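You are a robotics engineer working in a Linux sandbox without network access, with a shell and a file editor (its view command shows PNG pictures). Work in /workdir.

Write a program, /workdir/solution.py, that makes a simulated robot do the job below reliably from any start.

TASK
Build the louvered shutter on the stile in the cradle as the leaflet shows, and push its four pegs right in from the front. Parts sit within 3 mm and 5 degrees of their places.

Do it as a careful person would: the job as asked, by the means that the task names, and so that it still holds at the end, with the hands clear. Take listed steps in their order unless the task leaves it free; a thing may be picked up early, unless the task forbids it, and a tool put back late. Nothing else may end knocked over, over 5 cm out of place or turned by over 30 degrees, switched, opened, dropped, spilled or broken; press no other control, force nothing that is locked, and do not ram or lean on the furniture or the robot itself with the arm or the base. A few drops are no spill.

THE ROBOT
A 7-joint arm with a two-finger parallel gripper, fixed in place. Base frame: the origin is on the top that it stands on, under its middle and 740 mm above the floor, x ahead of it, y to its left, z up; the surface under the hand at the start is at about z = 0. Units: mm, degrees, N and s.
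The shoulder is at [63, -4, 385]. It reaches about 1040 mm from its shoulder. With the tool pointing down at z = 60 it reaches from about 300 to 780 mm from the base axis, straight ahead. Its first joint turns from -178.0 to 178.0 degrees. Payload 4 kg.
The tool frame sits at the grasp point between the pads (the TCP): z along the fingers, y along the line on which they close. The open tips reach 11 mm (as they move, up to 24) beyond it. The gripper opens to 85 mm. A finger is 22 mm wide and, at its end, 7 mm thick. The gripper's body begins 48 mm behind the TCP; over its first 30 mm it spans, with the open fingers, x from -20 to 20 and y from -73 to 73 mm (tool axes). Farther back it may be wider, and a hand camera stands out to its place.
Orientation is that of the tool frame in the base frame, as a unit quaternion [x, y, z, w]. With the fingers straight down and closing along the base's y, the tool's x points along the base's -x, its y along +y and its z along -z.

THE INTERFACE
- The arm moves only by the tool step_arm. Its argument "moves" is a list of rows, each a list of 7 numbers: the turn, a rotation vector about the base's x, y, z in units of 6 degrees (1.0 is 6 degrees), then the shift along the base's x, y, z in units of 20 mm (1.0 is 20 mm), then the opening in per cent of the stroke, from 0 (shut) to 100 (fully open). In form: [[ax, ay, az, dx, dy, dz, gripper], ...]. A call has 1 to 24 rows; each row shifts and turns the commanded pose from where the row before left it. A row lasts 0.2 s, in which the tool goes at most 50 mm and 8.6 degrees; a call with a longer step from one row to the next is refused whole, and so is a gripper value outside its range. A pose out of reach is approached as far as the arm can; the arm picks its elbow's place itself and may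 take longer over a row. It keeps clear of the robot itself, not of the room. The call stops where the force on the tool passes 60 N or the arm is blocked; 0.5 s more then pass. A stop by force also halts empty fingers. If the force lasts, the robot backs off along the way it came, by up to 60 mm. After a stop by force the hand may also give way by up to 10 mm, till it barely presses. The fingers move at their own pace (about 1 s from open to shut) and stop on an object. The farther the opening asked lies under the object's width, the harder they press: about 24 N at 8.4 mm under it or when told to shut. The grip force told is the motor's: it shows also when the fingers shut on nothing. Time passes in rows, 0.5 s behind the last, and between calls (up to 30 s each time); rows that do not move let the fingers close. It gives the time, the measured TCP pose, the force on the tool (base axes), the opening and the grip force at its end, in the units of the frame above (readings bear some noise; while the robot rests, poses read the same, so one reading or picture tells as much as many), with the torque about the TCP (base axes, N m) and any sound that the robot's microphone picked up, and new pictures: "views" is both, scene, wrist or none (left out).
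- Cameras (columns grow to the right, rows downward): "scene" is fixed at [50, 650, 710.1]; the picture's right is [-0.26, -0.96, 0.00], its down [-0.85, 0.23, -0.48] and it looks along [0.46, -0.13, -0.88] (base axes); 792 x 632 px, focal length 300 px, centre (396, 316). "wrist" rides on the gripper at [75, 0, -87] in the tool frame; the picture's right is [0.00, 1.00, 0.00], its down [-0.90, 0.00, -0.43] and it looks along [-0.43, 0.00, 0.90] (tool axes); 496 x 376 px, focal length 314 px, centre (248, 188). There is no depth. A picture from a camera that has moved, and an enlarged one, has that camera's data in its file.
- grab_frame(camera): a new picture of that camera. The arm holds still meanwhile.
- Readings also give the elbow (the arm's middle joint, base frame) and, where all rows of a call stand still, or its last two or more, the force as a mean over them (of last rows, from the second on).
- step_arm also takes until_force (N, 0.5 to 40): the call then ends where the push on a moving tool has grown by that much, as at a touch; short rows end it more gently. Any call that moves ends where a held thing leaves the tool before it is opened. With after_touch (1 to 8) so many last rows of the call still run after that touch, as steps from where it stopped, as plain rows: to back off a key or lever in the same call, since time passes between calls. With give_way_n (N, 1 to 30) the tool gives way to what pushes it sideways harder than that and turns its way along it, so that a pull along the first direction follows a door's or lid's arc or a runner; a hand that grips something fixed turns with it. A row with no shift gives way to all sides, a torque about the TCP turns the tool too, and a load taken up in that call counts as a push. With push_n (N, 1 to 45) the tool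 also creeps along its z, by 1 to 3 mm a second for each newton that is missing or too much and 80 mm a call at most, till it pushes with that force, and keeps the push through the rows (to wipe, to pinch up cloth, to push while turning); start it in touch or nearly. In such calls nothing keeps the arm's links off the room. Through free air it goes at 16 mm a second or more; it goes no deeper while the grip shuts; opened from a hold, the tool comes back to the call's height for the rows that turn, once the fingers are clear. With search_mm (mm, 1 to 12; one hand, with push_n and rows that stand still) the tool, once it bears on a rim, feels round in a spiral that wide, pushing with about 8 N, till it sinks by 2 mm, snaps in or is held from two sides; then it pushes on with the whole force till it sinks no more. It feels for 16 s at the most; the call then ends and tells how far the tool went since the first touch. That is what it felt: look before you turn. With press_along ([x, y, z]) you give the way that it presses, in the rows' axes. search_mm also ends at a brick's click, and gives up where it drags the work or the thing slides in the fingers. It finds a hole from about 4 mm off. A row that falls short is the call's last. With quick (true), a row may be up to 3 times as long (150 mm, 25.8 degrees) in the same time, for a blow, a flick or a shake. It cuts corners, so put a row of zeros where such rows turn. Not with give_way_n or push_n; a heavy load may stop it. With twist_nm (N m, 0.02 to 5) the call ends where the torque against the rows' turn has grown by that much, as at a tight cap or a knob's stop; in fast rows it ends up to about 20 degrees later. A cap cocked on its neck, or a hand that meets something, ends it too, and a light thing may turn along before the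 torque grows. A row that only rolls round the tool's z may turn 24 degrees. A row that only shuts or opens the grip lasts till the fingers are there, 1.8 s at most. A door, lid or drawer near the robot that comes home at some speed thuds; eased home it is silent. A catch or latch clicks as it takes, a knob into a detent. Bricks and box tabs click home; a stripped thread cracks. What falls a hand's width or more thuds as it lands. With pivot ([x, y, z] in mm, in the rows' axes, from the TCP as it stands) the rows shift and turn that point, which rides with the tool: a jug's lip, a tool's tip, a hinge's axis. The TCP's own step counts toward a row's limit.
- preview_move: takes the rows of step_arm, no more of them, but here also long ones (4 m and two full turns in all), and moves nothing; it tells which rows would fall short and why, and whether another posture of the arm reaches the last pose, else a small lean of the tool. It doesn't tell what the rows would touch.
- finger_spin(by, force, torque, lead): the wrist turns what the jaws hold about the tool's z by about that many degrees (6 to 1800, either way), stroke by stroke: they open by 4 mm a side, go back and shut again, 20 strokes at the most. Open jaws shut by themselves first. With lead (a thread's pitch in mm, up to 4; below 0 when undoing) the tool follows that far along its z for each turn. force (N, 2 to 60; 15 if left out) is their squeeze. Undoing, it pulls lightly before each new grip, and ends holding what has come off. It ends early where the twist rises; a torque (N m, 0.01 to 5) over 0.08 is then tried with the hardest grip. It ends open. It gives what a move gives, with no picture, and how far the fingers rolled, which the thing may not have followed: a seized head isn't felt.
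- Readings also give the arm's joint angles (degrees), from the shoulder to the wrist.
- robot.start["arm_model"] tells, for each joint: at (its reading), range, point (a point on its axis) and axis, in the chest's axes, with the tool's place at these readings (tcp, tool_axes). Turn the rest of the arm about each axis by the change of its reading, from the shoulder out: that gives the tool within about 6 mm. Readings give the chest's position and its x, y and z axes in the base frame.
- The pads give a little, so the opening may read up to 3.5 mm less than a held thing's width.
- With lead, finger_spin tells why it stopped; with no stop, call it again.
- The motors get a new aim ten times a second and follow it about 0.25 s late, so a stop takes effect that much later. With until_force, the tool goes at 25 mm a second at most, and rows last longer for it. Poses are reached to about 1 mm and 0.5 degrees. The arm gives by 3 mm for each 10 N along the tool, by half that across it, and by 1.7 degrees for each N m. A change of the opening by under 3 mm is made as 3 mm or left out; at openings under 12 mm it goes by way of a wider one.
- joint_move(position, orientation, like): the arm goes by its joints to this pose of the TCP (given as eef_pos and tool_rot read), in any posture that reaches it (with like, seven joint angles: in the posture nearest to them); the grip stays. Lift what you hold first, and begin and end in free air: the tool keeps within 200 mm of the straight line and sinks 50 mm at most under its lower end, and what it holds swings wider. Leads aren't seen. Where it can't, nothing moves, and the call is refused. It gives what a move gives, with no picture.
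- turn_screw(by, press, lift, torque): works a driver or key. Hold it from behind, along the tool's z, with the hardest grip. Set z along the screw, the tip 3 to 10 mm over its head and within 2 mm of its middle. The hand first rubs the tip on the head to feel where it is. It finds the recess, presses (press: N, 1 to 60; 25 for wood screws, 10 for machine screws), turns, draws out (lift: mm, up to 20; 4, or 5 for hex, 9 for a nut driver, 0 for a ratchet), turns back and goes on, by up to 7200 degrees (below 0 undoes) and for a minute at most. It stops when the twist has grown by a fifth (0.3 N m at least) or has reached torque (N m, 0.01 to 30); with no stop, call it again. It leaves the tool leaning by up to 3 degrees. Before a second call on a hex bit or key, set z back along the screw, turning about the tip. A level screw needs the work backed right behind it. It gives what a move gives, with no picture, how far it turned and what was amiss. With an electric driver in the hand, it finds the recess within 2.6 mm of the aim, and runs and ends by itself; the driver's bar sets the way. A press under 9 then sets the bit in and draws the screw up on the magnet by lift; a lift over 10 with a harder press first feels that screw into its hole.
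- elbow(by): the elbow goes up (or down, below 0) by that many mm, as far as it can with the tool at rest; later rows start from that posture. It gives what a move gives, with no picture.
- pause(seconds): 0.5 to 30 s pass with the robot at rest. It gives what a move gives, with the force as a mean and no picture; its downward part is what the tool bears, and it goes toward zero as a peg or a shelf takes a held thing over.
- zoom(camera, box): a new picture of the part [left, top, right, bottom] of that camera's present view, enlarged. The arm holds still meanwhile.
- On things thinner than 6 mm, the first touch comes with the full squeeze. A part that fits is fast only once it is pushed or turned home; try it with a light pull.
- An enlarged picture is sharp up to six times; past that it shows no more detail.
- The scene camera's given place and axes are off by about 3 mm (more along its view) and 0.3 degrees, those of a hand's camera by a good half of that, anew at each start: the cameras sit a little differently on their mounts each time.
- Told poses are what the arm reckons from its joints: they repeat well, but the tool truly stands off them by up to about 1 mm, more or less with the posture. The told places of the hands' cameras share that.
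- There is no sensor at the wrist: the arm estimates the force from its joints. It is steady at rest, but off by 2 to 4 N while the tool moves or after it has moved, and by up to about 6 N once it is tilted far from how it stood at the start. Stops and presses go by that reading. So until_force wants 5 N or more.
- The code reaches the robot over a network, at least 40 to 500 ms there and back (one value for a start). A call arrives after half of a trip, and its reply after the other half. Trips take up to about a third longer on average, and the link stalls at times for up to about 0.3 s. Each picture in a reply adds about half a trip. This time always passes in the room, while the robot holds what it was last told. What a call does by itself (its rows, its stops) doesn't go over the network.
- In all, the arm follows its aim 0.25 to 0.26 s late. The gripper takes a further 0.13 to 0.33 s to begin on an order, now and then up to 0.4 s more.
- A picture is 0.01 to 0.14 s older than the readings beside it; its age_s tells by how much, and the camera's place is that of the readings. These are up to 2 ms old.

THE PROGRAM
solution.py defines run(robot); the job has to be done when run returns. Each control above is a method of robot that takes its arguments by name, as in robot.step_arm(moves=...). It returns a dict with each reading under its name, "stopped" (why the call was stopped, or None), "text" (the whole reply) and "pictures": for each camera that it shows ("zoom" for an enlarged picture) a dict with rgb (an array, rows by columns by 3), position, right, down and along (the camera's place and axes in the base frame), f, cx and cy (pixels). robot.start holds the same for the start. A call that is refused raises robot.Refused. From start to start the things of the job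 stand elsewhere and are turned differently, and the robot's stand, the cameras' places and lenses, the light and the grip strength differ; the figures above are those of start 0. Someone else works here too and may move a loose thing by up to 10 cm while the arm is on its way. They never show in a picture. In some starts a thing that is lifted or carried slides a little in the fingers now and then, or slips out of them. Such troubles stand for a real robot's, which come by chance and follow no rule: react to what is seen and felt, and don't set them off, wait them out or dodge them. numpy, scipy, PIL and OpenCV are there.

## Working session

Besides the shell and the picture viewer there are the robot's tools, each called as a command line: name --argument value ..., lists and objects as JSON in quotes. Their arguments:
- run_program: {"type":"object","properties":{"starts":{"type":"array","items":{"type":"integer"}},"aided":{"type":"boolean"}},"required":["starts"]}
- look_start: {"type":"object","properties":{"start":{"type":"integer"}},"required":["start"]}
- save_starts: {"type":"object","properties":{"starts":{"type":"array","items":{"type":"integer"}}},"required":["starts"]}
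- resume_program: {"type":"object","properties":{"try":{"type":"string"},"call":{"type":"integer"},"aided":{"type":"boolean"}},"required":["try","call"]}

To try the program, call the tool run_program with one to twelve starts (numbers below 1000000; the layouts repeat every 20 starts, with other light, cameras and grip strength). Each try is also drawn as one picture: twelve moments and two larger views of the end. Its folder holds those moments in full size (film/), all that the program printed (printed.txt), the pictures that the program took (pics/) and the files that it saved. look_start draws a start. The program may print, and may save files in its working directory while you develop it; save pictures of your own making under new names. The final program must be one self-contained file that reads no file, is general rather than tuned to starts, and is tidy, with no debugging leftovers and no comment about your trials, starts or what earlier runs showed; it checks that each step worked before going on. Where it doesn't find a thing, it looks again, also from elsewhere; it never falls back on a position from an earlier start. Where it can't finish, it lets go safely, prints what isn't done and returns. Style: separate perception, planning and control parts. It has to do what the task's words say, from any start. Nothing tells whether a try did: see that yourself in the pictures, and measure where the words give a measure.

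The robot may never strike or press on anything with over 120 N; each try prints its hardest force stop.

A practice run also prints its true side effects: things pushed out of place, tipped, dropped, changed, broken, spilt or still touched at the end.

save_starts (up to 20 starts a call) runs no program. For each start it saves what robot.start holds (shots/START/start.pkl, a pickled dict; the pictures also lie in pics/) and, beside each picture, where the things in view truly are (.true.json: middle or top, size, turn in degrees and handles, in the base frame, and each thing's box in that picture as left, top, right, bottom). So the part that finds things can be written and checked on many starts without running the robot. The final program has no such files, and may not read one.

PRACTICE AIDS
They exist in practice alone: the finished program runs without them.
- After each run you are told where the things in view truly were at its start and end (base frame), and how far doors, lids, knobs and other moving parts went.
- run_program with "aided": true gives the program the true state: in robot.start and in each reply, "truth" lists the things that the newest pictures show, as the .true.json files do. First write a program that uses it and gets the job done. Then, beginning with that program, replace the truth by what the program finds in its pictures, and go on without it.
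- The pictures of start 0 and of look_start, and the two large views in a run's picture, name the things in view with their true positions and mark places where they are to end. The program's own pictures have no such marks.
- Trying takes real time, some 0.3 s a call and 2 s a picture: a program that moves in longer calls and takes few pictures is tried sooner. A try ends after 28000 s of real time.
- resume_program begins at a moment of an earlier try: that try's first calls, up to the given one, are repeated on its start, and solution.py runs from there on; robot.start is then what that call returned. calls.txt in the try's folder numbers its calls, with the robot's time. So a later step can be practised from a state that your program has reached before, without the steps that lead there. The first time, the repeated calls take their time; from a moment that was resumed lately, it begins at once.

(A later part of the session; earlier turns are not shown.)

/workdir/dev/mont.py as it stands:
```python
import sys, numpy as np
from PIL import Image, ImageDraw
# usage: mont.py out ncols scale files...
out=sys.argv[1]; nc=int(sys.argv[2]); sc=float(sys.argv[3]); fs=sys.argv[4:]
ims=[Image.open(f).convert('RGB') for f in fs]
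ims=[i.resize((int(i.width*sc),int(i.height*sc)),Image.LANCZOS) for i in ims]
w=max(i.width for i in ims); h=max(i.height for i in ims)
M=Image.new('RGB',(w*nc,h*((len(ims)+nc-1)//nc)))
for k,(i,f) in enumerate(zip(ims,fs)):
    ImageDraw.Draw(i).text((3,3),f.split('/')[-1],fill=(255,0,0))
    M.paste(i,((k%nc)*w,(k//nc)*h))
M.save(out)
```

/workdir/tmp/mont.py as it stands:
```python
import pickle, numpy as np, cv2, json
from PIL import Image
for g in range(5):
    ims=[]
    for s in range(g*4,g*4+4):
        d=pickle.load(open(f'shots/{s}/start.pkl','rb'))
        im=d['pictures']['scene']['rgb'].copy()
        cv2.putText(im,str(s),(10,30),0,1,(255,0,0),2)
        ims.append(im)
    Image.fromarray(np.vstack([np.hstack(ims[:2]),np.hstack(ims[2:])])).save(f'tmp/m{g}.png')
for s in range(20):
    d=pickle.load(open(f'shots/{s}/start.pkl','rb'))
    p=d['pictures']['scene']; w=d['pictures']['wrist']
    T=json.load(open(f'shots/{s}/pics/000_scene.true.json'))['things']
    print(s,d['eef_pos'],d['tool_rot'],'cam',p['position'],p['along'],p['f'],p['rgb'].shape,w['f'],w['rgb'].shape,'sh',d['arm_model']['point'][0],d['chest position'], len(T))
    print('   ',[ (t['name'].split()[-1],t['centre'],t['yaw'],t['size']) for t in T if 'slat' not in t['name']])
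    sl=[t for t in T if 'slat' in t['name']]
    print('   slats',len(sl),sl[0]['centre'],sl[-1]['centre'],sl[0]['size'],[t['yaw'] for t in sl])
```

View /workdir/runs/036_start56/film.png

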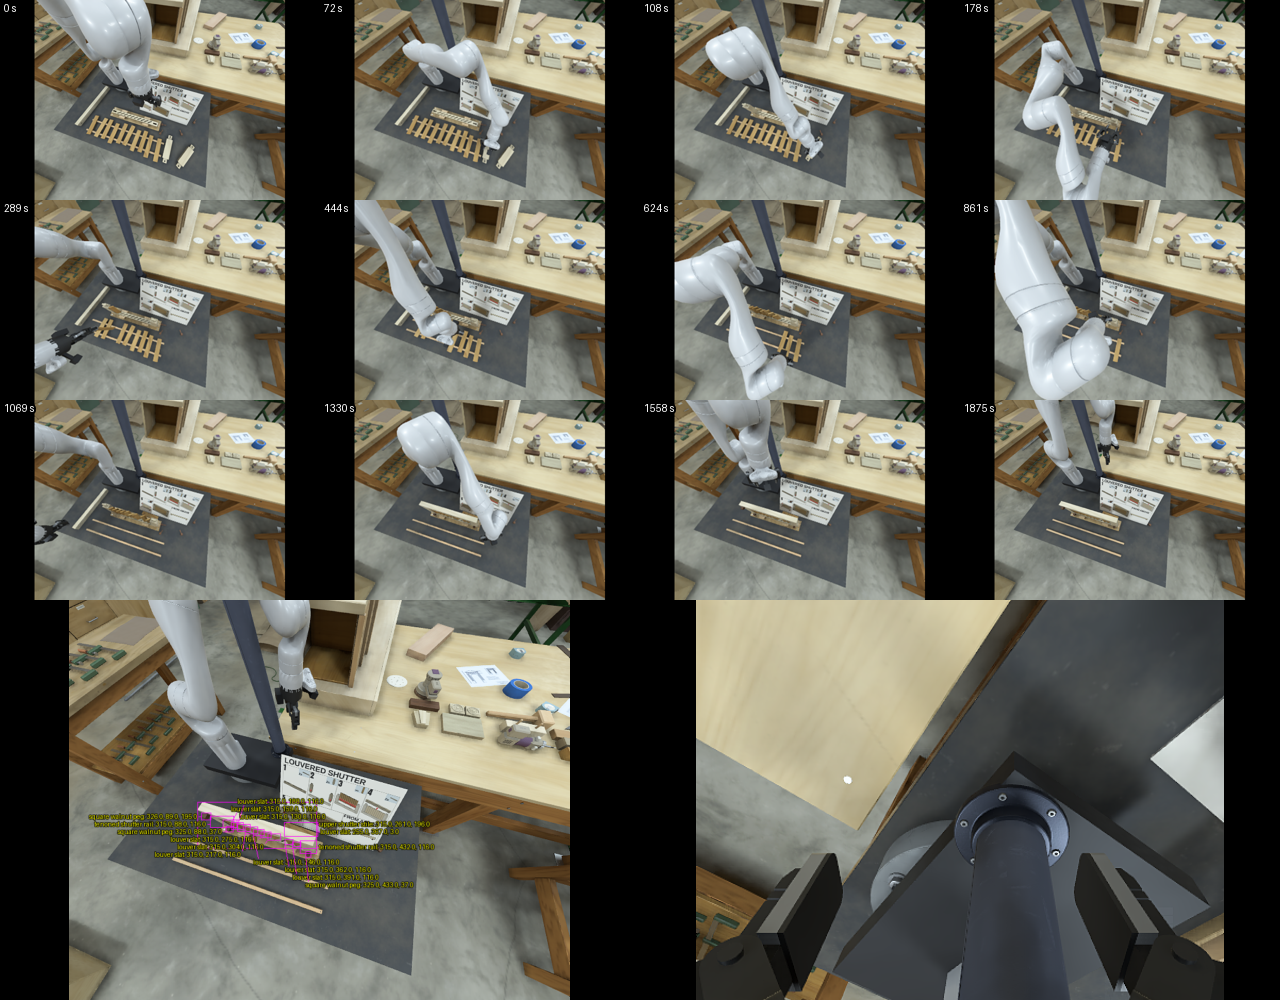

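```bash
cd /workdir; sed -n '129,220p' runs/036_start56/log.txt | cut -c1-200
```

```text
[307 620] ===== slat 8
[310 626] fit lying slat [ 1.2 -0.7  0. ] rv [-0.    0.    0.17] sup 0.96 end 0.85 n 101
[311 629] feel -1.4 err [ 0.2 -0.1 -0.9] F [ 2.2  0.4 -0.3] T [-0.07, 0.16, 0.2]
[312 630] opening 0 -> 31.9 grip 33.5
[314 633] STOP stopped in row 2: the held thing left the tool; the commanded pose is now the measured one F [1.1, 1.4, -1.2]
[314 633] PRINT slat 8: the slat slipped out of the fingers
[325 650] jm [ 36.  -2.   0. 103.   0.  59.   0.] [ 49.  -2.  12. 104.   0.  59.  -0.]
[332 676] fit lying slat [ 0.72  0.01 -1.99] rv [10.65  1.78  0.35] sup 0.73 end 0.79 n 257
[332 676] stray slat [528. 427.  13.] 3 ('[526.68 428.28  12.83] rv [ 11.53  -0.65 173.28]', array([-0.99,  0.11,  0.13]), array([ 0.13, -0.01,  0.99]))
[332 676] survey [('slat', [527.0, 428.0, 13.0])] missing []
[335 683] fit lying slat [-0.52  0.02 -0.07] rv [-0.    0.    0.02] sup 1.00 end 1.00 n 69
[336 686] feel 0.1 err [-0.1 -0.1  0.1] F [ 1.8 -0.5  1.7] T [0.18, 0.22, 0.14]
[337 688] opening 0 -> 31.9 grip 32.8
[344 702] fit held slat [-0.39 -1.1   0.87] rv [-0.2   0.9  -0.03] sup 1.00 end 1.00 n 52
[344 702] fit built upper stile [-0.56 -0.77  0.11] rv [0.   0.   0.06] sup 0.92 end 1.00 n 60
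[346 706] feel 0.4 err [0.  0.1 0.1] F [ 1.5 -0.2  3.6] T [0.14, 0.17, 0.03]
[347 707] opening 40.0 -> 40.3 grip 0.0
[352 715] fit lying slat [ 2.71 -0.39  0.  ] rv [0.  0.  0.2] sup 0.82 end 0.51 n 101
[353 718] feel -0.1 err [-0.5  0.5 -0.1] F [ 0.1 -0.8  0.6] T [0.09, 0.19, 0.25]
[354 719] opening 0 -> 31.9 grip 33.1
[361 734] fit held slat [-2.24 -0.18  1.4 ] rv [ 0.13 -0.31  1.  ] sup 1.00 end 1.00 n 68
[361 734] fit built lower stile [-0.09 -0.43  0.52] rv [-0.   -0.    0.04] sup 0.91 end 1.00 n 88
[364 739] feel 0.8 err [0.1 0.1 0.3] F [0.7 1.3 2.1] T [0.07, 0.1, 0.28]
[365 740] opening 37.0 -> 36.7 grip 0.1
[367 742] ===== slat 9
[370 747] fit lying slat [-1.2   0.38  0.  ] rv [ 0.   -0.    0.02] sup 1.00 end 1.00 n 77
[371 750] feel -1.3 err [ 0.9 -0.5 -0.9] F [0.5 0.6 0.8] T [0.07, -0.03, 0.17]
[372 751] opening 0 -> 31.9 grip 32.9
[374 754] STOP stopped in row 1: the held thing left the tool; the commanded pose is now the measured one F [1.8, -0.5, -0.7]
[374 754] PRINT slat 9: the slat slipped out of the fingers
[384 770] jm [ 36.  -2.   0. 103.   0.  59.   0.] [ 48.  -2.  13. 104.   0.  59.   0.]
[392 796] fit lying slat [ 0.    0.01 -0.  ] rv [-0.04  0.   -0.  ] sup 0.83 end 0.78 n 291
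[392 796] stray slat [453. 382.  15.] 3 ('[451.8  381.84  16.43] rv [   0.44   17.08 -178.62]', array([-1.  , -0.01, -0.01]), array([-0.  , -0.19,  0.98]))
[392 796] survey [('slat', [452.0, 382.0, 16.0])] missing []
[395 810] fit lying slat [ 1.01 -0.63 -1.16] rv [10.92 -0.34  0.11] sup 0.94 end 1.00 n 112
[397 814] feel -0.4 err [ 0.2 -0.1 -0.7] F [ 1.  -0.3  1.1] T [-0.01, 0.23, 0.33]
[398 816] opening 0 -> 31.9 grip 32.9
[404 824] fit held slat [ 0.82 -0.75  0.23] rv [-0.14 -0.44 -0.02] sup 1.00 end 1.00 n 60
[404 824] fit built upper stile [-0.29 -1.95  0.01] rv [0.   0.   0.08] sup 0.98 end 1.00 n 52
[406 828] feel 0.3 err [ 0.6 -0.2  0.4] F [ 1.7 -0.3  0.8] T [-0.03, 0.1, 0.14]
[407 829] opening 40.0 -> 40.3 grip 0.2
[412 844] fit lying slat [ 1.92 -0.43  0.  ] rv [0.   0.   0.11] sup 0.83 end 0.53 n 102
[413 847] feel 0.2 err [ 0.4 -0.  -0.2] F [ 0.  -0.1 -2. ] T [0.35, -0.09, 0.16]
[414 848] opening 0 -> 31.9 grip 32.6
[420 862] fit held slat [ 0.09 -1.02 -2.75] rv [ 0.1   3.59 -0.  ] sup 1.00 end 1.00 n 68
[420 862] fit built lower stile [-0.23 -0.22  0.12] rv [-0.   -0.    0.02] sup 0.92 end 1.00 n 85
[423 868] feel 0.6 err [ 0.1 -0.2  1. ] F [ 0.9 -0.6  3.2] T [0.1, 0.12, 0.2]
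[424 870] opening 37.0 -> 36.7 grip 0.1
[426 871] ===== slat 10
[430 879] fit lying slat [ 2.7  -1.07  0.  ] rv [-0.   0.   0.1] sup 1.00 end 1.00 n 103
[431 882] feel -0.0 err [-0.2 -0.3 -0.2] F [ 1.5 -0.7  1.2] T [0.11, 0.33, 0.28]
[432 883] opening 0 -> 31.9 grip 32.6
[439 895] fit held slat [ 0.44 -0.52 -0.  ] rv [ 0.05 -0.1  -0.31] sup 1.00 end 1.00 n 40
[439 895] fit built upper stile [ 0.   -2.38  0.33] rv [0.   0.   0.03] sup 0.96 end 1.00 n 26
[441 898] feel 0.1 err [ 0.3 -0.3  0. ] F [1.3 0.1 1.2] T [0.05, 0.09, 0.13]
[442 899] opening 40.0 -> 40.3 grip 0.2
[447 915] fit lying slat [ 1.81 -0.99  0.  ] rv [ 0.    0.   -0.04] sup 0.84 end 0.56 n 103
[448 917] feel -0.8 err [-0.2 -0.5 -0.6] F [ 0.   0.  -0.2] T [0.1, 0.13, 0.3]
[449 919] opening 0 -> 31.9 grip 32.5
[455 932] fit held slat [-14.7   -0.18  -0.76] rv [ 0.28  0.36 -0.23] sup 0.38 end 0.75 n 23
[455 932] PRINT slat 10: the slat has shifted in the fingers
[461 947] fit held slat [ -0.47  -1.65 -30.98] rv [-0.06 17.83 -0.21] sup 1.00 end 1.00 n 101
[461 947] fit built upper stile [-0.57 -0.87 -0.2 ] rv [ 0.    0.   -0.03] sup 0.99 end 1.00 n 92
[463 951] feel -0.5 err [-0.4 -0.  -0.4] F [ 1.  -0.4 -0.7] T [0.3, 0.09, 0.29]
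[464 952] opening 40.0 -> 40.0 grip 0.0
[469 958] fit lying slat [-0.28  0.24  0.  ] rv [ 0.    0.   -2.78] sup 0.83 end 0.53 n 102
[471 961] feel -0.3 err [-0.3 -0.5 -0.3] F [ 0.2 -1.  -0.5] T [0.1, 0.01, 0.25]
[472 962] opening 0 -> 31.9 grip 32.7
[478 976] fit held slat [-1.17  0.41  1.95] rv [ 0.09 -0.4   1.15] sup 1.00 end 1.00 n 69
[478 976] fit built lower stile [-0.12 -0.23  0.09] rv [-0.    0.   -0.03] sup 0.93 end 1.00 n 28
[481 982] feel 0.5 err [-0.3 -0.4  0.1] F [ 1.2 -1.1  1.6] T [0.11, 0.16, 0.2]
[482 983] opening 37.0 -> 36.7 grip 0.0
[484 985] ===== upper stile
[493 1011] fit lying upper stile [-0.6   0.83  0.  ] rv [0.   0.   0.04] sup 0.93 end 0.73 n 360
[494 1014] feel 0.1 err [ 0.  0. -0.] F [ 0.8 -0.4  2.1] T [0.0, 0.09, 0.31]
[495 1016] opening 0 -> 30.0 grip 32.5
[496 1017] STOP stopped in row 6: the held thing left the tool; the commanded pose is now the measured one F [1.3, -0.3, -1.7]
[496 1017] PRINT upper stile: the upper stile slipped out of the fingers
[515 1060] fit lying upper stile [ 0.57 -0.11 -1.32] rv [-0.57 -0.07  0.04] sup 0.87 end 0.54 n 646
[515 1060] stray upper stile [ 333. -140.   18.] 3 ('[ 334.08 -139.28   18.  ] rv [  0.     0.   173.88]', array([-0.99,  0.11,  0.  ]), array([0., 0., 1.]))
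[515 1060] survey [('upper stile', [334.0, -139.0, 18.0])] missing []
[522 1083] fit lying upper stile [-0.29  0.15  0.  ] rv [0.   0.   0.12] sup 0.98 end 0.90 n 330
[523 1085] feel -0.4 err [ 0.7 -0.1 -0.1] F [ 2.2 -0.3  0.7] T [0.08, 0.25, 0.13]
[524 1087] opening 0 -> 30.0 grip 32.9
[527 1092] fit held upper stile [ 0.   -1.46  0.64] rv [ 0.79 -0.12  0.02] sup 0.89 end 1.00 n 49
[527 1092] fit built rail [0.02 0.78 0.5 ] rv [-0.01  0.   -0.  ] sup 0.90 end 0.94 n 79
[529 1095] fit held upper stile [0.   0.35 0.27] rv [-0.19 -0.3  -0.09] sup 1.00 end 1.00 n 56
[529 1095] fit built rail [0.24 0.17 0.  ] rv [ 0.01  0.   -0.  ] sup 0.93 end 0.93 n 115
[538 1116] feel 2.5 err [-0.6  0.5  1.7] F [ 1.2 -1.9  3.2] T [0.22, 0.26, 0.16]
[538 1116] lower_stile 0.4
[539 1118] opening 35.0 -> 34.7 grip 0.0
[541 1120] ===== peg 1
```

```bash
cd /workdir; sed -n '274,312p' runs/036_start56/log.txt | cut -c1-220; ls runs/036_start56 | tr '\n' ' ' | cut -c1-3000
```

```text
[668 1373] opening 85.0 -> 85.1 grip 0.0
[669 1374] pinch -0.4
[669 1374] ===== peg 4
[669 1374] turnplan peg 0 None
[669 1374] dragplan peg (array([209., 731.,  41.]), array([-0.35,  0.31, -0.88]), array([108., -63.,  -0.]))
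[675 1387] feel 6.2 err [0.1 1.3 5.6] F [ 1.  -3.4  6.8] T [0.03, 0.4, 0.3]
[686 1412] stray peg [313. 672.   8.] 3 None
[686 1412] PRINT peg 4: the peg is not where it was left
[703 1453] stray peg [241. 699.  45.] 3 None
[709 1472] stray peg [313. 672.   0.] 3 None
[712 1481] REFUSED joint_move it found no way there; nothing moved
[727 1520] REFUSED joint_move it found no way there; nothing moved
[731 1530] stray peg [-111.  209.   45.] 3 None
[742 1558] REFUSED joint_move it found no way there; nothing moved
[753 1588] stray peg [-157.  129.   10.] 3 None
[771 1640] stray peg [235. 703.  10.] 3 None
[777 1659] stray peg [313. 672.   0.] 3 None
[779 1665] REFUSED joint_move it found no way there; nothing moved
[787 1700] REFUSED joint_move it found no way there; nothing moved
[791 1707] REFUSED joint_move it found no way there; nothing moved
[795 1712] REFUSED joint_move it found no way there; nothing moved
[799 1718] REFUSED joint_move it found no way there; nothing moved
[803 1723] REFUSED joint_move it found no way there; nothing moved
[807 1727] REFUSED joint_move it found no way there; nothing moved
[810 1732] survey [] missing ['peg']
[810 1732] PRINT peg 4: no peg is to be seen
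[813 1734] REFUSED joint_move it found no way there; nothing moved
[830 1779] stray peg [241. 699.  45.] 3 None
[836 1798] stray peg [313. 672.   0.] 3 None
[838 1804] REFUSED joint_move it found no way there; nothing moved
[845 1822] REFUSED joint_move it found no way there; nothing moved
[848 1830] stray peg [-137.  153.   45.] 3 None
[850 1832] REFUSED joint_move it found no way there; nothing moved
[852 1835] REFUSED joint_move it found no way there; nothing moved
[856 1844] survey [] missing ['peg']
[856 1844] PRINT peg 4: no peg is to be seen
[856 1844] survey [] missing ['peg']
[856 1844] PRINT peg 4: no peg is to be seen
[856 1844] survey [] missing ['peg']
calls.txt ck_fail314.pkl ck_fail374.pkl ck_fail455.pkl ck_fail496.pkl ck_fail629.pkl ck_fail686.pkl ck_fail810.pkl ck_fail856.pkl ck_fail857.pkl ck_peg1.pkl ck_peg2.pkl ck_peg3.pkl ck_peg4.pkl ck_rail1.pkl ck_rail2.pkl ck_slat1.pkl ck_slat10.pkl ck_slat2.pkl ck_slat3.pkl ck_slat4.pkl ck_slat5.pkl ck_slat6.pkl ck_slat7.pkl ck_slat8.pkl ck_slat9.pkl ck_upperstile.pkl f020_lying_rail.jpg f029_built_lower.jpg f029_held_rail.jpg f051_lying_rail.jpg f054_lying_rail.jpg f061_built_lower.jpg f061_held_rail.jpg f071_lying_slat.jpg f078_built_upper.jpg f078_held_slat.jpg f086_lying_slat.jpg f094_built_lower.jpg f094_held_slat.jpg f103_lying_slat.jpg f110_built_upper.jpg f110_held_slat.jpg f118_lying_slat.jpg f127_built_lower.jpg f127_held_slat.jpg f136_lying_slat.jpg f144_built_upper.jpg f144_held_slat.jpg f152_lying_slat.jpg f161_built_lower.jpg f161_held_slat.jpg f170_lying_slat.jpg f178_built_upper.jpg f178_held_slat.jpg f186_lying_slat.jpg f195_built_lower.jpg f195_held_slat.jpg f204_lying_slat.jpg f208_lying_slat.jpg f216_built_upper.jpg f216_held_slat.jpg f224_lying_slat.jpg f233_built_lower.jpg f233_held_slat.jpg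 f242_lying_slat.jpg f249_built_upper.jpg f249_held_slat.jpg f257_lying_slat.jpg f266_built_lower.jpg f266_held_slat.jpg f276_lying_slat.jpg f284_built_upper.jpg f284_held_slat.jpg f292_lying_slat.jpg f301_built_lower.jpg f301_held_slat.jpg f310_lying_slat.jpg f332_lying_slat.jpg f335_lying_slat.jpg f344_built_upper.jpg f344_held_slat.jpg f352_lying_slat.jpg f361_built_lower.jpg f361_held_slat.jpg f370_lying_slat.jpg f392_lying_slat.jpg f395_lying_slat.jpg f404_built_upper.jpg f404_held_slat.jpg f412_lying_slat.jpg f420_built_lower.jpg f420_held_slat.jpg f430_lying_slat.jpg f439_built_upper.jpg f439_held_slat.jpg f447_lying_slat.jpg f455_held_slat.jpg f461_built_upper.jpg f461_held_slat.jpg f469_lying_slat.jpg f478_built_lower.jpg f478_held_slat.jpg f493_lying_upper.jpg f515_lying_upper.jpg f522_lying_upper.jpg f527_built_rail.jpg f527_held_upper.jpg f529_built_rail.jpg f529_held_upper.jpg f546_lying_peg.jpg f553_held_peg.jpg f560_lying_peg.jpg f569_built_lower.jpg f569_held_peg.jpg f584_lying_peg.jpg f591_held_peg.jpg f598_lying_peg.jpg f604_built_lower.jpg f604_held_peg.jpg f619_lying_peg.jpg f627_held_peg.jpg f647_lying_peg.jpg f650_lying_peg.jpg f657_built_upper.jpg f657_held_peg.jpg film film.png log.txt pics printed.txt solution.py stray332.pkl stray392.pkl stray51.pkl stray515.pkl stray647.pkl stray686.pkl stray703.pkl stray709.pkl stray731.pkl stray753.pkl stray771.pkl stray777.pkl stray830.pkl stray836.pkl stray848.pkl 
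```

```bash
cd /workdir; R=runs/036_start56; python3 dev/mont.py tmp/m.png 4 0.8 $R/f420_held_slat.jpg $R/f455_held_slat.jpg $R/f461_held_slat.jpg $R/f478_held_slat.jpg $R/f478_built_lower.jpg $R/f527_built_rail.jpg $R/f529_built_rail.jpg $R/f529_held_upper.jpg; ls $R/pics | tr '\n' ' ' | cut -c1-6000 | tail -c 3500
```

```text
ist.png 307_zoom.json 307_zoom.png 313_wrist.json 313_wrist.png 318_wrist.json 318_wrist.png 326_wrist.json 326_wrist.png 335_wrist.json 335_wrist.png 344_zoom.json 344_zoom.png 350_wrist.json 350_wrist.png 354_wrist.json 354_wrist.png 363_wrist.json 363_wrist.png 366_wrist.json 366_wrist.png 368_wrist.json 368_wrist.png 370_wrist.json 370_wrist.png 373_wrist.json 373_wrist.png 375_wrist.json 375_wrist.png 377_wrist.json 377_wrist.png 380_wrist.json 380_wrist.png 390_wrist.json 390_wrist.png 398_wrist.json 398_wrist.png 408_zoom.json 408_zoom.png 414_wrist.json 414_wrist.png 417_wrist.json 417_wrist.png 425_wrist.json 425_wrist.png 428_wrist.json 428_wrist.png 430_wrist.json 430_wrist.png 433_wrist.json 433_wrist.png 435_wrist.json 435_wrist.png 438_wrist.json 438_wrist.png 440_wrist.json 440_wrist.png 443_wrist.json 443_wrist.png 453_wrist.json 453_wrist.png 461_wrist.json 461_wrist.png 470_zoom.json 470_zoom.png 476_wrist.json 476_wrist.png 480_wrist.json 480_wrist.png 489_wrist.json 489_wrist.png 498_wrist.json 498_wrist.png 506_zoom.json 506_zoom.png 512_wrist.json 512_wrist.png 520_wrist.json 520_wrist.png 530_zoom.json 530_zoom.png 536_wrist.json 536_wrist.png 540_wrist.json 540_wrist.png 542_wrist.json 542_wrist.png 545_wrist.json 545_wrist.png 553_wrist.json 553_wrist.png 556_wrist.json 556_wrist.png 558_wrist.json 558_wrist.png 560_wrist.json 560_wrist.png 563_wrist.json 563_wrist.png 565_wrist.json 565_wrist.png 568_wrist.json 568_wrist.png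 571_wrist.json 571_wrist.png 573_wrist.json 573_wrist.png 576_wrist.json 576_wrist.png 581_wrist.json 581_wrist.png 583_wrist.json 583_wrist.png 595_wrist.json 595_wrist.png 601_wrist.json 601_wrist.png 608_wrist.json 608_wrist.png 615_wrist.json 615_wrist.png 624_zoom.json 624_zoom.png 640_wrist.json 640_wrist.png 647_wrist.json 647_wrist.png 654_wrist.json 654_wrist.png 660_zoom.json 660_zoom.png 676_wrist.json 676_wrist.png 684_wrist.json 684_wrist.png 691_wrist.json 691_wrist.png 694_wrist.json 694_wrist.png 696_wrist.json 696_wrist.png 698_wrist.json 698_wrist.png 700_wrist.json 700_wrist.png 702_wrist.json 702_wrist.png 704_wrist.json 704_wrist.png 708_wrist.json 708_wrist.png 715_zoom.json 715_zoom.png 741_wrist.json 741_wrist.png 743_wrist.json 743_wrist.png 745_wrist.json 745_wrist.png 749_wrist.json 749_wrist.png 752_wrist.json 752_wrist.png 754_wrist.json 754_wrist.png 756_wrist.json 756_wrist.png 758_wrist.json 758_wrist.png 760_wrist.json 760_wrist.png 762_wrist.json 762_wrist.png 764_wrist.json 764_wrist.png 766_wrist.json 766_wrist.png 768_wrist.json 768_wrist.png 775_wrist.json 775_wrist.png 782_wrist.json 782_wrist.png 791_wrist.json 791_wrist.png 797_wrist.json 797_wrist.png 807_wrist.json 807_wrist.png 814_wrist.json 814_wrist.png 818_wrist.json 818_wrist.png 820_wrist.json 820_wrist.png 822_wrist.json 822_wrist.png 824_wrist.json 824_wrist.png 826_wrist.json 826_wrist.png 828_wrist.json 828_wrist.png 830_wrist.json 830_wrist.png 832_wrist.json 832_wrist.png 835_wrist.json 835_wrist.png 837_wrist.json 837_wrist.png 839_wrist.json 839_wrist.png 845_wrist.json 845_wrist.png 847_wrist.json 847_wrist.png 880_wrist.json 880_wrist.png 883_wrist.json 883_wrist.png 885_wrist.json 885_wrist.png 887_wrist.json 887_wrist.png 889_wrist.json 889_wrist.png 891_wrist.json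 891_wrist.png 893_wrist.json 893_wrist.png 895_wrist.json 895_wrist.png 897_wrist.json 897_wrist.png 899_wrist.json 899_wrist.png 905_wrist.json 905_wrist.png 907_wrist.json 907_wrist.png 912_wrist.json 912_wrist.png 
```

View /workdir/tmp/m.png

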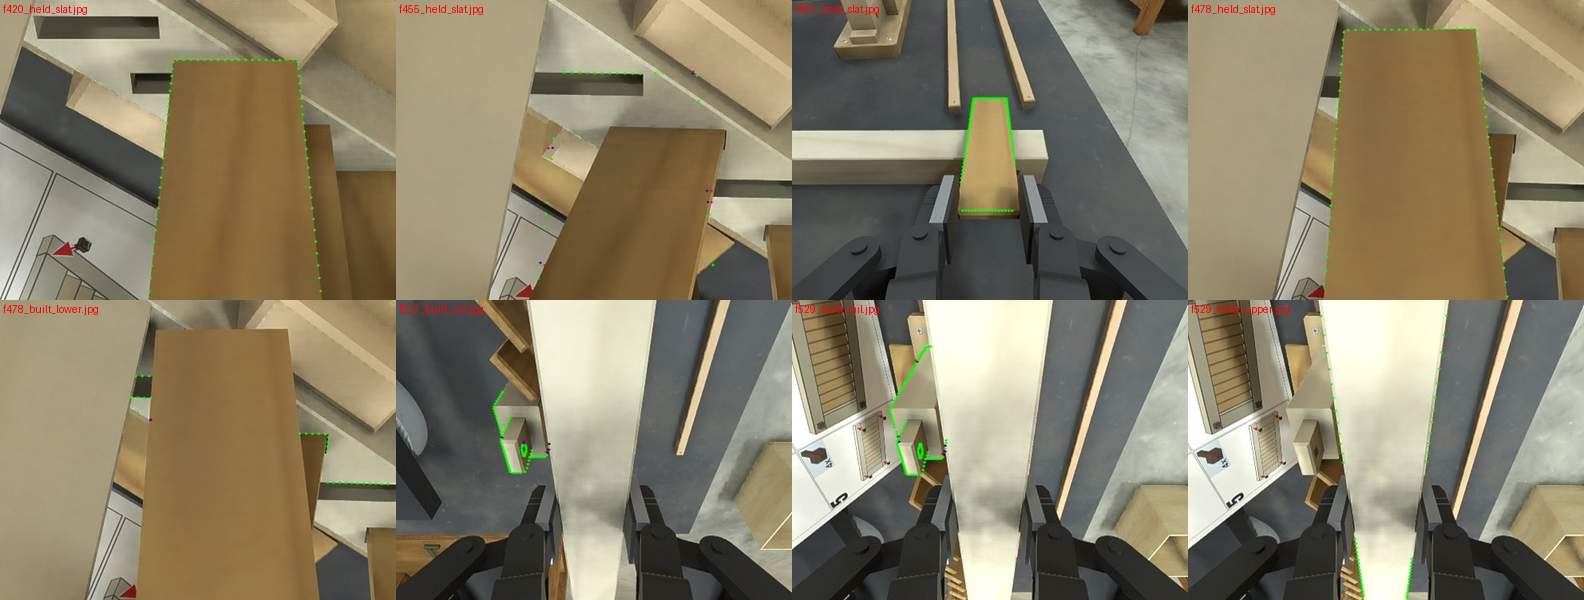

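```bash
cd /workdir; R=runs/036_start56; sed -n '355,368p;418,457p' $R/calls.txt | cut -c1-220; python3 dev/mont.py tmp/m.png 3 1.0 $R/pics/408_zoom.png $R/pics/414_wrist.png $R/pics/470_zoom.png $R/pics/476_wrist.png $R/pics/480_wrist.png $R/pics/506_zoom.png
```

```text
355 720.7 s step_arm
356 722.0 s step_arm
357 726.2 s joint_move
358 730.8 s joint_move
359 733.0 s joint_move
360 734.0 s step_arm
361 734.2 s zoom
362 736.2 s step_arm
363 737.1 s step_arm
364 738.8 s step_arm
365 740.1 s step_arm
366 741.6 s step_arm
367 741.8 s grab_frame
368 745.7 s joint_move
418 861.1 s joint_move
419 862.2 s step_arm
420 862.4 s zoom
421 865.8 s step_arm
422 866.7 s step_arm
423 868.4 s step_arm
424 869.7 s step_arm
425 871.4 s step_arm
426 871.5 s grab_frame
427 873.7 s step_arm
428 876.9 s joint_move
429 878.8 s step_arm
430 878.9 s grab_frame
431 881.5 s step_arm
432 883.0 s step_arm
433 884.5 s step_arm
434 885.8 s step_arm
435 889.4 s joint_move
436 891.9 s joint_move
437 893.6 s joint_move
438 894.7 s step_arm
439 894.9 s grab_frame
440 895.9 s step_arm
441 897.9 s step_arm
442 899.2 s step_arm
443 900.3 s step_arm
444 901.7 s step_arm
445 913.5 s joint_move
446 914.6 s step_arm
447 914.8 s grab_frame
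448 917.2 s step_arm
449 918.7 s step_arm
450 920.0 s step_arm
451 921.4 s step_arm
452 926.1 s joint_move
453 931.4 s joint_move
454 932.5 s step_arm
455 932.6 s zoom
456 934.6 s step_arm
457 939.5 s joint_move
```

View /workdir/tmp/m.png

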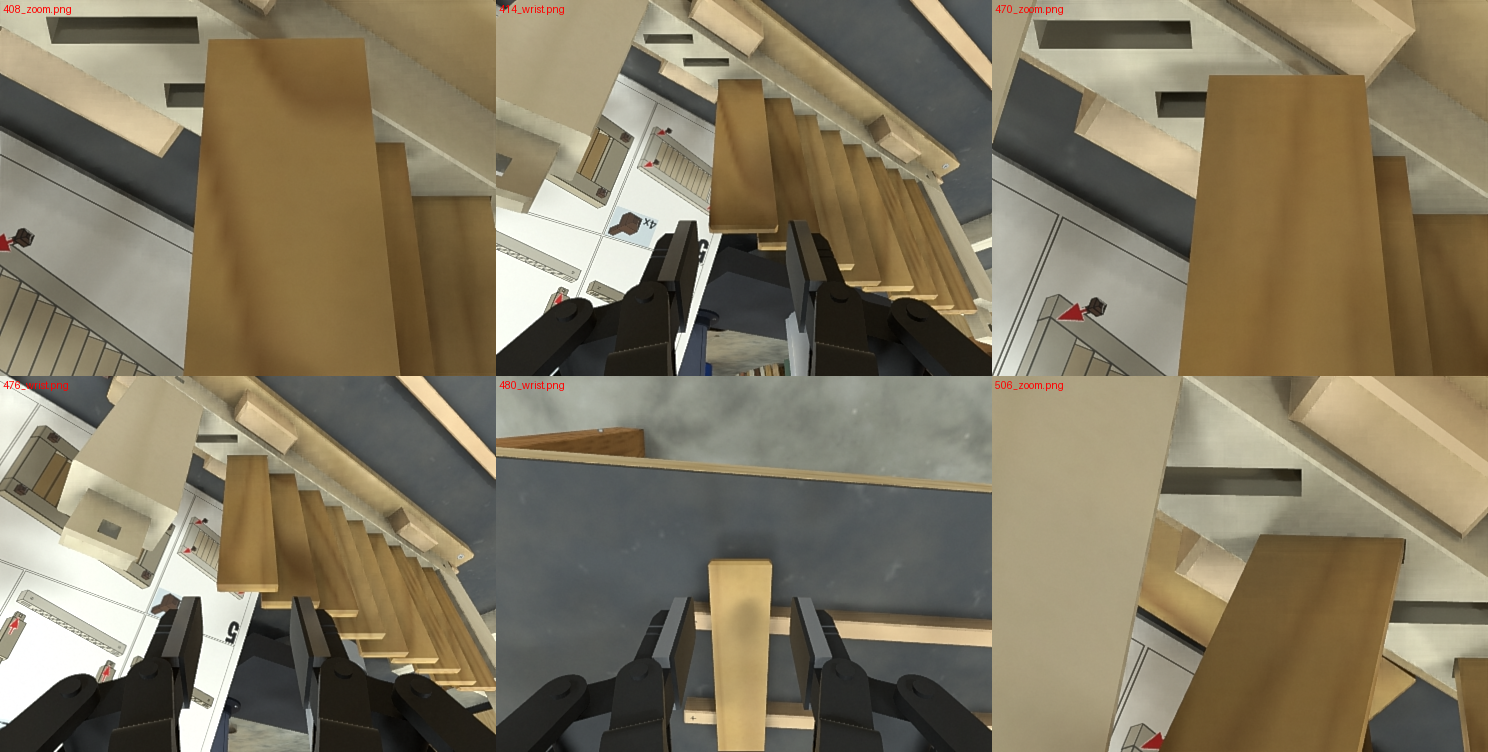

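```bash
cd /workdir; sed -n '/^class Planner/,$p' src/k_kin.py; cat src/m_arm.py
```

```text
class Planner:
    """Checks poses against the world, and finds viewpoints."""

    LINK_RADIUS = 50.0

    def __init__(self, kinematics, world):
        self.kinematics, self.world = kinematics, world

    def hand_clearance(self, pose, opening, obstacles, held=None):
        """The least distance of the hand, and of a part held in it, from the obstacles."""
        return (obstacles + STAND).near(pose.p, 260).distance(pose(laden_skin(opening, held))).min()

    def link_clearance(self, joints, obstacles):
        elbow, wrist, tcp, _ = (values[0] for values in self.kinematics.forward(joints))
        links = (self.kinematics.shoulder, elbow), (elbow, wrist), (wrist, (wrist + tcp) / 2)
        points = np.vstack([np.linspace(start, end, 9) for start, end in links])
        return obstacles.distance(points).min() - self.LINK_RADIUS

    def cost(self, pose, opening, obstacles, margin, near=None, held=None):
        """How awkward the pose is for the arm; infinite if out of reach or too near something."""
        joints, cost = self.kinematics.posture(pose, near)
        if joints is None or self.link_clearance(joints, obstacles) < 15:
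            return np.inf
        return cost if self.hand_clearance(pose, opening, obstacles, held) >= margin else np.inf

    def viewpoints(self, points, distance, joints, opening, yaws=(0, 30, -30, 60, -60, 90, -90),
                   leans=(20, 5, -10, 35, 50), unlike=()):
        """Poses from which the hand camera sees these points from about that far, best first.

        The camera keeps away from the places that it is to be `unlike`.
        """
        target, obstacles = points.mean(axis=0), self.world.solid(*self.world.loose)
        sight = np.array([-sin(20), 0, cos(20)])
        choices = []
        for yaw, lean in itertools.product(yaws, leans):
            axes = leaning(turn(yaw * EZ) @ self.kinematics.outward(target), lean)
            pose = Pose(target - axes @ (LENS.p + distance * sight), axes)
            eye = pose(LENS.p)
            hidden = (obstacles.grown(-1) + STAND).hides(eye, points).mean()
            sameness = sum(ramp(angle_between(eye - target, place - target), 50, 5) for place in unlike)
            cost = self.cost(pose, opening, self.world.solid(), 20, joints)
            choices.append((cost + abs(lean - 20) / 25 + 4 * hidden + 6 * sameness, pose))
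        return [pose for cost, pose in sorted(choices, key=lambda choice: choice[0]) if np.isfinite(cost)]


class Trip:
    """The way of the hand to a goal: straight up, across by its joints, and straight down.

    A held part is kept low, over the table and away from the shutter, in case it slips, but with
    room to droop in the fingers above the layer in which a moved part may lie unseen.
    """

    MARGINS = (22.0, 12.0)
    LOOSE_LAYER = 36.0
    LEVELS = (0, 64, 85, 115, 150, 195, 245, 300, 360, 430)
    LANE_ENDS, LANE_YS, WIDE = 290.0, (-135.0, -175.0), 460.0

    def __init__(self, planner, start, joints, goal, opening, held):
        self.planner, self.kinematics, self.world = planner, planner.kinematics, planner.world
        self.opening, self.held, self.skin = opening, held, laden_skin(opening, held)
        self.start, self.first = start, joints
        self.goal, self.last = goal, self.kinematics.posture(goal, joints)[0]
        if self.last is None:
            raise Setback("a pose is out of reach")
        droop = 0.0 if held is None else 0.45 * np.linalg.norm(held.pose.p)
        self.obstacles = self.world.solid() + TABLE.at(Pose((self.LOOSE_LAYER + droop) * EZ))
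        self.rooms = [planner.hand_clearance(pose, opening, self.obstacles, held) - 2 for pose in (start, goal)]
        self.tops = {}

    def stations(self):
        """Poses with their joint angles, from the top of the rise to the top of the descent."""
        for margin, lanes in itertools.product(self.MARGINS, self._lanes()):
            routes = [next(filter(None, (self._route(lane, level, margin) for level in self.LEVELS)), None)
                      for lane in lanes]
            if any(routes):
                return min(filter(None, routes), key=lambda route: route[0])[1]
        raise Setback("no clear route")

    def _lanes(self):
        """Groups of lists of places for a held part to pass: none, in front of the cradle, or wide of the robot."""
        if self.held is None:
            return [[[]]]
        stile, ends = self.world.stile, [pose(self.held.pose.p) for pose in (self.start, self.goal)]
        xs = [np.clip(stile.local(end)[0], -self.LANE_ENDS, self.LANE_ENDS) for end in ends]
        pairs = [[stile([x, y, 0]) for x in xs] for y in self.LANE_YS]
        pairs += [[self.kinematics.shoulder + self.WIDE * self.kinematics.outward(end) for end in ends]]
        groups = [[pair[:1], pair[1:], pair] for pair in pairs]
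        return [[[], *groups[0]], *groups[1:]]

    def _raised(self, pose, joints, room, level):
        """A pose above a level, with its joints, to which a clear line leads up from an end of the trip; or None.

        It lies in, out or aside, and leans outward, as the arm's reach and the things nearby demand.
        """
        if level - pose(self.skin)[:, 2].min() < 1:
            return pose, joints
        out = self.kinematics.outward(pose.p)
        across = np.cross(out, EZ)
        for lean, aside, shift in itertools.product((0, 20), (0, 70, -70), (0, -40, 40, -80, 80, -130)):
            raised = pose.turned(lean * across).shifted(shift * out + aside * across)
            raised = raised.shifted((level - raised(self.skin)[:, 2].min()) * EZ)
            if self.kinematics.posture(raised)[0] is not None:
                top = self.kinematics.nearest(raised, joints)
                if top is not None and all(self._clear(step, top, min(6, room)) for step in straight(pose, raised)):
                    return raised, top
        return None

    def _between(self, up, over, lane):
        """Stations between two others, near enough to each other for the hand to keep to its line."""
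        change = over[1] - up[1]
        count = (np.abs(change) / [70, 60, 90, 70, 90, 80, 400 if self.held is None else 110]).max()
        if self.held is None:
            shares = np.linspace(0, 1, int(count) + 2)[1:-1]
            _, _, places, axes = self.kinematics.forward(up[1] + np.append(shares, 0)[:, None] * change)
            return [(Pose(*place), up[1] + share * change) for *place, share in zip(places, axes, shares)]
        corners = np.array([up[0](self.held.pose.p), *lane, over[0](self.held.pose.p)]) * [1, 1, 0]
        marks = np.append(0, np.cumsum(np.linalg.norm(np.diff(corners, axis=0), axis=1) + 1))
        count, marks = max(count, marks[-1] / 330), marks / marks[-1]
        shares = np.concatenate([np.linspace(*pair, int(count * (pair[1] - pair[0])) + 2)[1:]
                                 for pair in zip(marks, marks[1:])])[:-1]
        stations = []
        for share in shares:
            _, _, (place,), (axes,) = self.kinematics.forward(up[1] + share * change)
            pose = Pose(place, axes)
            spot = np.array([np.interp(share, marks, values) for values in corners.T])
            level = np.interp(share, (0, 1), [end(self.skin)[:, 2].min() for end, _ in (up, over)])
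            pose = pose.shifted((spot - pose(self.held.pose.p)) * [1, 1, 0] + (level - pose(self.skin)[:, 2].min()) * EZ)
            stations.append((pose, self.kinematics.nearest(pose, up[1] + share * change)))
        return stations

    def _clear(self, pose, joints, needed):
        return (self.planner.link_clearance(joints, self.obstacles) >= min(needed, 10)
                and self.planner.hand_clearance(pose, self.opening, self.obstacles, self.held) >= needed)

    def _room(self, pose):
        """The clearance that can be asked for at a pose, given what there is at the ends of the trip."""
        return min(room + 0.15 * np.linalg.norm(pose.p - end.p)
                   for end, room in zip((self.start, self.goal), self.rooms))

    def _route(self, lane, level, margin):
        """The risk and the stations of the route by a lane at a level, or None if it isn't clear."""
        if level not in self.tops:
            ends = zip((self.start, self.goal), (self.first, self.last), self.rooms)
            self.tops[level] = [self._raised(*end, level) for end in ends]
        up, over = self.tops[level]
        if up is None or over is None:
            return None
        stations = [up, *self._between(up, over, lane), over]
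        if any(joints is None for _, joints in stations):
            return None
        across = [step for (_, first), (_, last) in zip(stations, stations[1:])
                  for step in self.kinematics.sweep(first, last)][:-1]
        if not all(self._clear(pose, joints, min(margin, self._room(pose))) for pose, joints in across[::-1]):
            return None
        poses = straight(self.start, up[0]) + [pose for pose, _ in across] + straight(self.goal, over[0])
        return self._risk(poses) + 3 * len(stations), stations

    def _risk(self, poses):
        """How badly the held part might land, summed over the poses."""
        if self.held is None:
            return 0.0
        middles = np.array([pose(self.held.pose.p) for pose in poses])
        x, y, _ = self.world.stile.local(middles).T
        over_shutter = ramp(np.abs(x), 290, 215) * ramp(y, -120, -50)
        return np.sum(middles[:, 2] / 150 + 2 * over_shutter + 8 * ramp(self.world.overhang(middles), -25, 50))


# =============================================================================
# Control
# =============================================================================


class Arm:
    """The robot, with a record of the pose and the opening last asked of it and of what it holds."""

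    STROKE = 85.0

    def __init__(self, robot, planner):
        self.robot, self.planner = robot, planner
        self.reading = robot.start
        self.aim = self.pose
        self.opening = self.STROKE
        self.mount = Pose()
        self.held, self.grip, self.held_width = None, None, 0.0
        self.first_view = View(robot.start["pictures"]["wrist"])
        self.camera = self.pose.inverse() @ self.first_view.told

    @property
    def pose(self):
        return Pose(self.reading["eef_pos"], Rotation.from_quat(self.reading["tool_rot"]).as_matrix())

    @property
    def joints(self):
        return np.array(self.reading["joint angles"], float)

    @property
    def force(self):
        return np.array(self.reading["ft_force"], float)

    @property
    def width(self):
        return self.reading["width"]

    def _row(self, start, end):
        row = [*rotvec_of(end.R @ start.R.T) / 6, *(end.p - start.p) / 20, 100 * self.opening / self.STROKE]
        return [float(value) for value in row]

    def _aim_after(self, stop, poses):
        """Where the robot's commanded pose is after a call through these poses."""
        if not stop:
            return poses[-1]
        row = re.search(r"row (\d+).*row's line", stop)
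        if row is None:
            return self.pose
        start, end = poses[int(row[1]) - 1], poses[int(row[1])]
        line = end.p - start.p
        return start.toward(end, (self.pose.p - start.p) @ line / max(line @ line, 1e-6))

    def _note(self, reading, poses):
        """Takes in the reply to a move through the poses. False if the robot stopped on the way."""
        self.reading = reading
        self.aim = self._aim_after(reading["stopped"], poses)
        if self.held is not None and (self.width < self.held_width - 6 or "left the tool" in (reading["stopped"] or "")):
            part, self.held = self.carried, None
            self.planner.world.lose(part)
            raise Setback(f"the {part.kind.name} slipped out of the fingers")
        return not reading["stopped"]

    def follow(self, poses, **options):
        """One row to each pose in turn. False if the robot stopped on the way."""
        for first in range(0, len(poses), 24):
            batch = [self.aim, *poses[first:first + 24]]
            rows = [self._row(*pair) for pair in zip(batch, batch[1:])]
            if not self._note(self.robot.step_arm(moves=rows, **options), batch):
                return False
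        return True

    def move(self, *poses, step=30.0, spin=7.5, **options):
        """Along straight lines through the poses. False if the robot stopped on the way."""
        stops = [self.aim, *poses]
        return self.follow([pose for pair in zip(stops, stops[1:]) for pose in straight(*pair, step, spin)], **options)

    def steered(self, goal):
        """The pose to ask for in order to reach the goal, given how the arm now lags behind its aim."""
        pose = self.pose
        return Pose(goal.p + self.aim.p - pose.p, self.aim.R @ pose.R.T @ goal.R)

    def _swing(self, pose, joints):
        """By an even turn of all joints to a pose. False if the robot stopped on the way."""
        try:
            reading = self.robot.joint_move(position=pose.p.tolist(), like=joints.tolist(),
                                            orientation=Rotation.from_matrix(pose.R).as_quat().tolist())
        except self.robot.Refused:
            return self.move(*(step for step, _ in self.planner.kinematics.sweep(self.joints, joints)[:-1]), pose)
        return self._note(reading, [self.aim, pose])

    def travel(self, goal, opening=None):
        """To the goal by a clear route, the fingers going to the opening meanwhile."""
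        start, regrip = self.aim, opening is not None and abs(opening - self.opening) > 1
        gap = max(self.width, opening) if regrip else self.width
        (top, _), *stations = Trip(self.planner, start, self.joints, goal, gap, self.held).stations()
        self.opening = opening if regrip else self.opening
        arrived = (top is start or self.move(top, step=45)) and all(self._swing(*station) for station in stations)
        if arrived and (self.aim is not goal or (regrip and top is start)):
            arrived = self.move(goal, step=45)
        if arrived and np.linalg.norm(self.pose.p - goal.p) > 3:
            arrived = self.move(goal)
        if not arrived or np.linalg.norm(self.pose.p - goal.p) > 5:
            raise Setback("the arm fell short of its goal")

    def feel(self, goal, step=5.0, force=10.0):
        """Slowly in a straight line until something is in the way. Returns how far the tool fell short."""
        way, end = unit(goal.p - self.aim.p), goal.p + self.pose.p - self.aim.p
        for _ in range(4):
            start = self.pose
            if self.move(goal, step=step, until_force=force) or (self.pose.p - start.p) @ way < 0.7:
                break
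        return (end - self.pose.p) @ way

    def set_opening(self, opening):
        self.opening = opening
        self.follow([self.aim])
        return self.width

    def release(self, slack):
        """Opens the fingers a little, and returns the part that they held, at its present pose."""
        part, self.held = self.carried, None
        self.set_opening(max(self.held_width, self.grip.width) + slack)
        return part

    @property
    def carried(self):
        """The held part in the base frame."""
        return Part(self.held.kind, self.pose @ self.held.pose)

    def holding_at(self, pose):
        """The tool's pose when the held part is at this one."""
        return pose @ self.held.pose.inverse()

    def view(self, points=None):
        """A picture from the hand camera, enlarged round the points if there are any."""
        if points is None:
            picture = self.robot.grab_frame(camera="wrist")["pictures"]["wrist"]
        else:
            box = self.first_view.box_round(points, self.pose @ self.camera @ self.mount)
            picture = self.robot.zoom(camera="wrist", box=box)["pictures"]["zoom"]
        return View(picture, self.mount, hand_solid(self.width).at(self.pose))
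```

```bash
cd /workdir; cat dev/ck.py; ls runs/036_start56/film; head -c 600 runs/036_start56/calls.txt
```

```text
exec(open('/workdir/dev/env.py').read())
def load_ck(path):
    d=pickle.load(open(path,'rb')); w=World(); parts=lambda L:[Part(KINDS[n],Pose(*p)) for n,p in L]
    w.fixtures={k:Solid(*v) for k,v in d['fix'].items() if k!='table'}; w.loose=parts(d['loose']); w.built=parts(d['built']); w.stile=Pose(*d['stile']); w.table_outline=d['outline']
    pl=Planner(Kinematics(d['start']),w)
    return d,w,pl,Handling(pl)
00_0s.png
01_72s.png
02_108s.png
03_178s.png
04_289s.png
05_444s.png
06_624s.png
07_861s.png
08_1069s.png
09_1330s.png
10_1558s.png
11_1875s.png
1 6.6 s joint_move
2 6.8 s grab_frame
3 11.2 s joint_move
4 11.4 s grab_frame
5 14.4 s joint_move
6 17.1 s joint_move
7 17.3 s grab_frame
8 20.6 s joint_move
9 20.8 s grab_frame
10 23.5 s joint_move
11 23.7 s grab_frame
12 27.2 s joint_move
13 27.4 s grab_frame
14 34.0 s joint_move
15 34.2 s grab_frame
16 46.4 s joint_move
17 46.6 s grab_frame
18 65.5 s joint_move
19 67.0 s step_arm
20 67.2 s grab_frame
21 70.0 s step_arm
22 71.9 s step_arm
23 73.4 s step_arm
24 74.8 s step_arm
25 77.6 s joint_move
26 80.8 s joint_move
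27 82.5 s joint_move
28 83.4 s step_arm
29 83.5 s zoom
30 85.5 s step_arm
3
```

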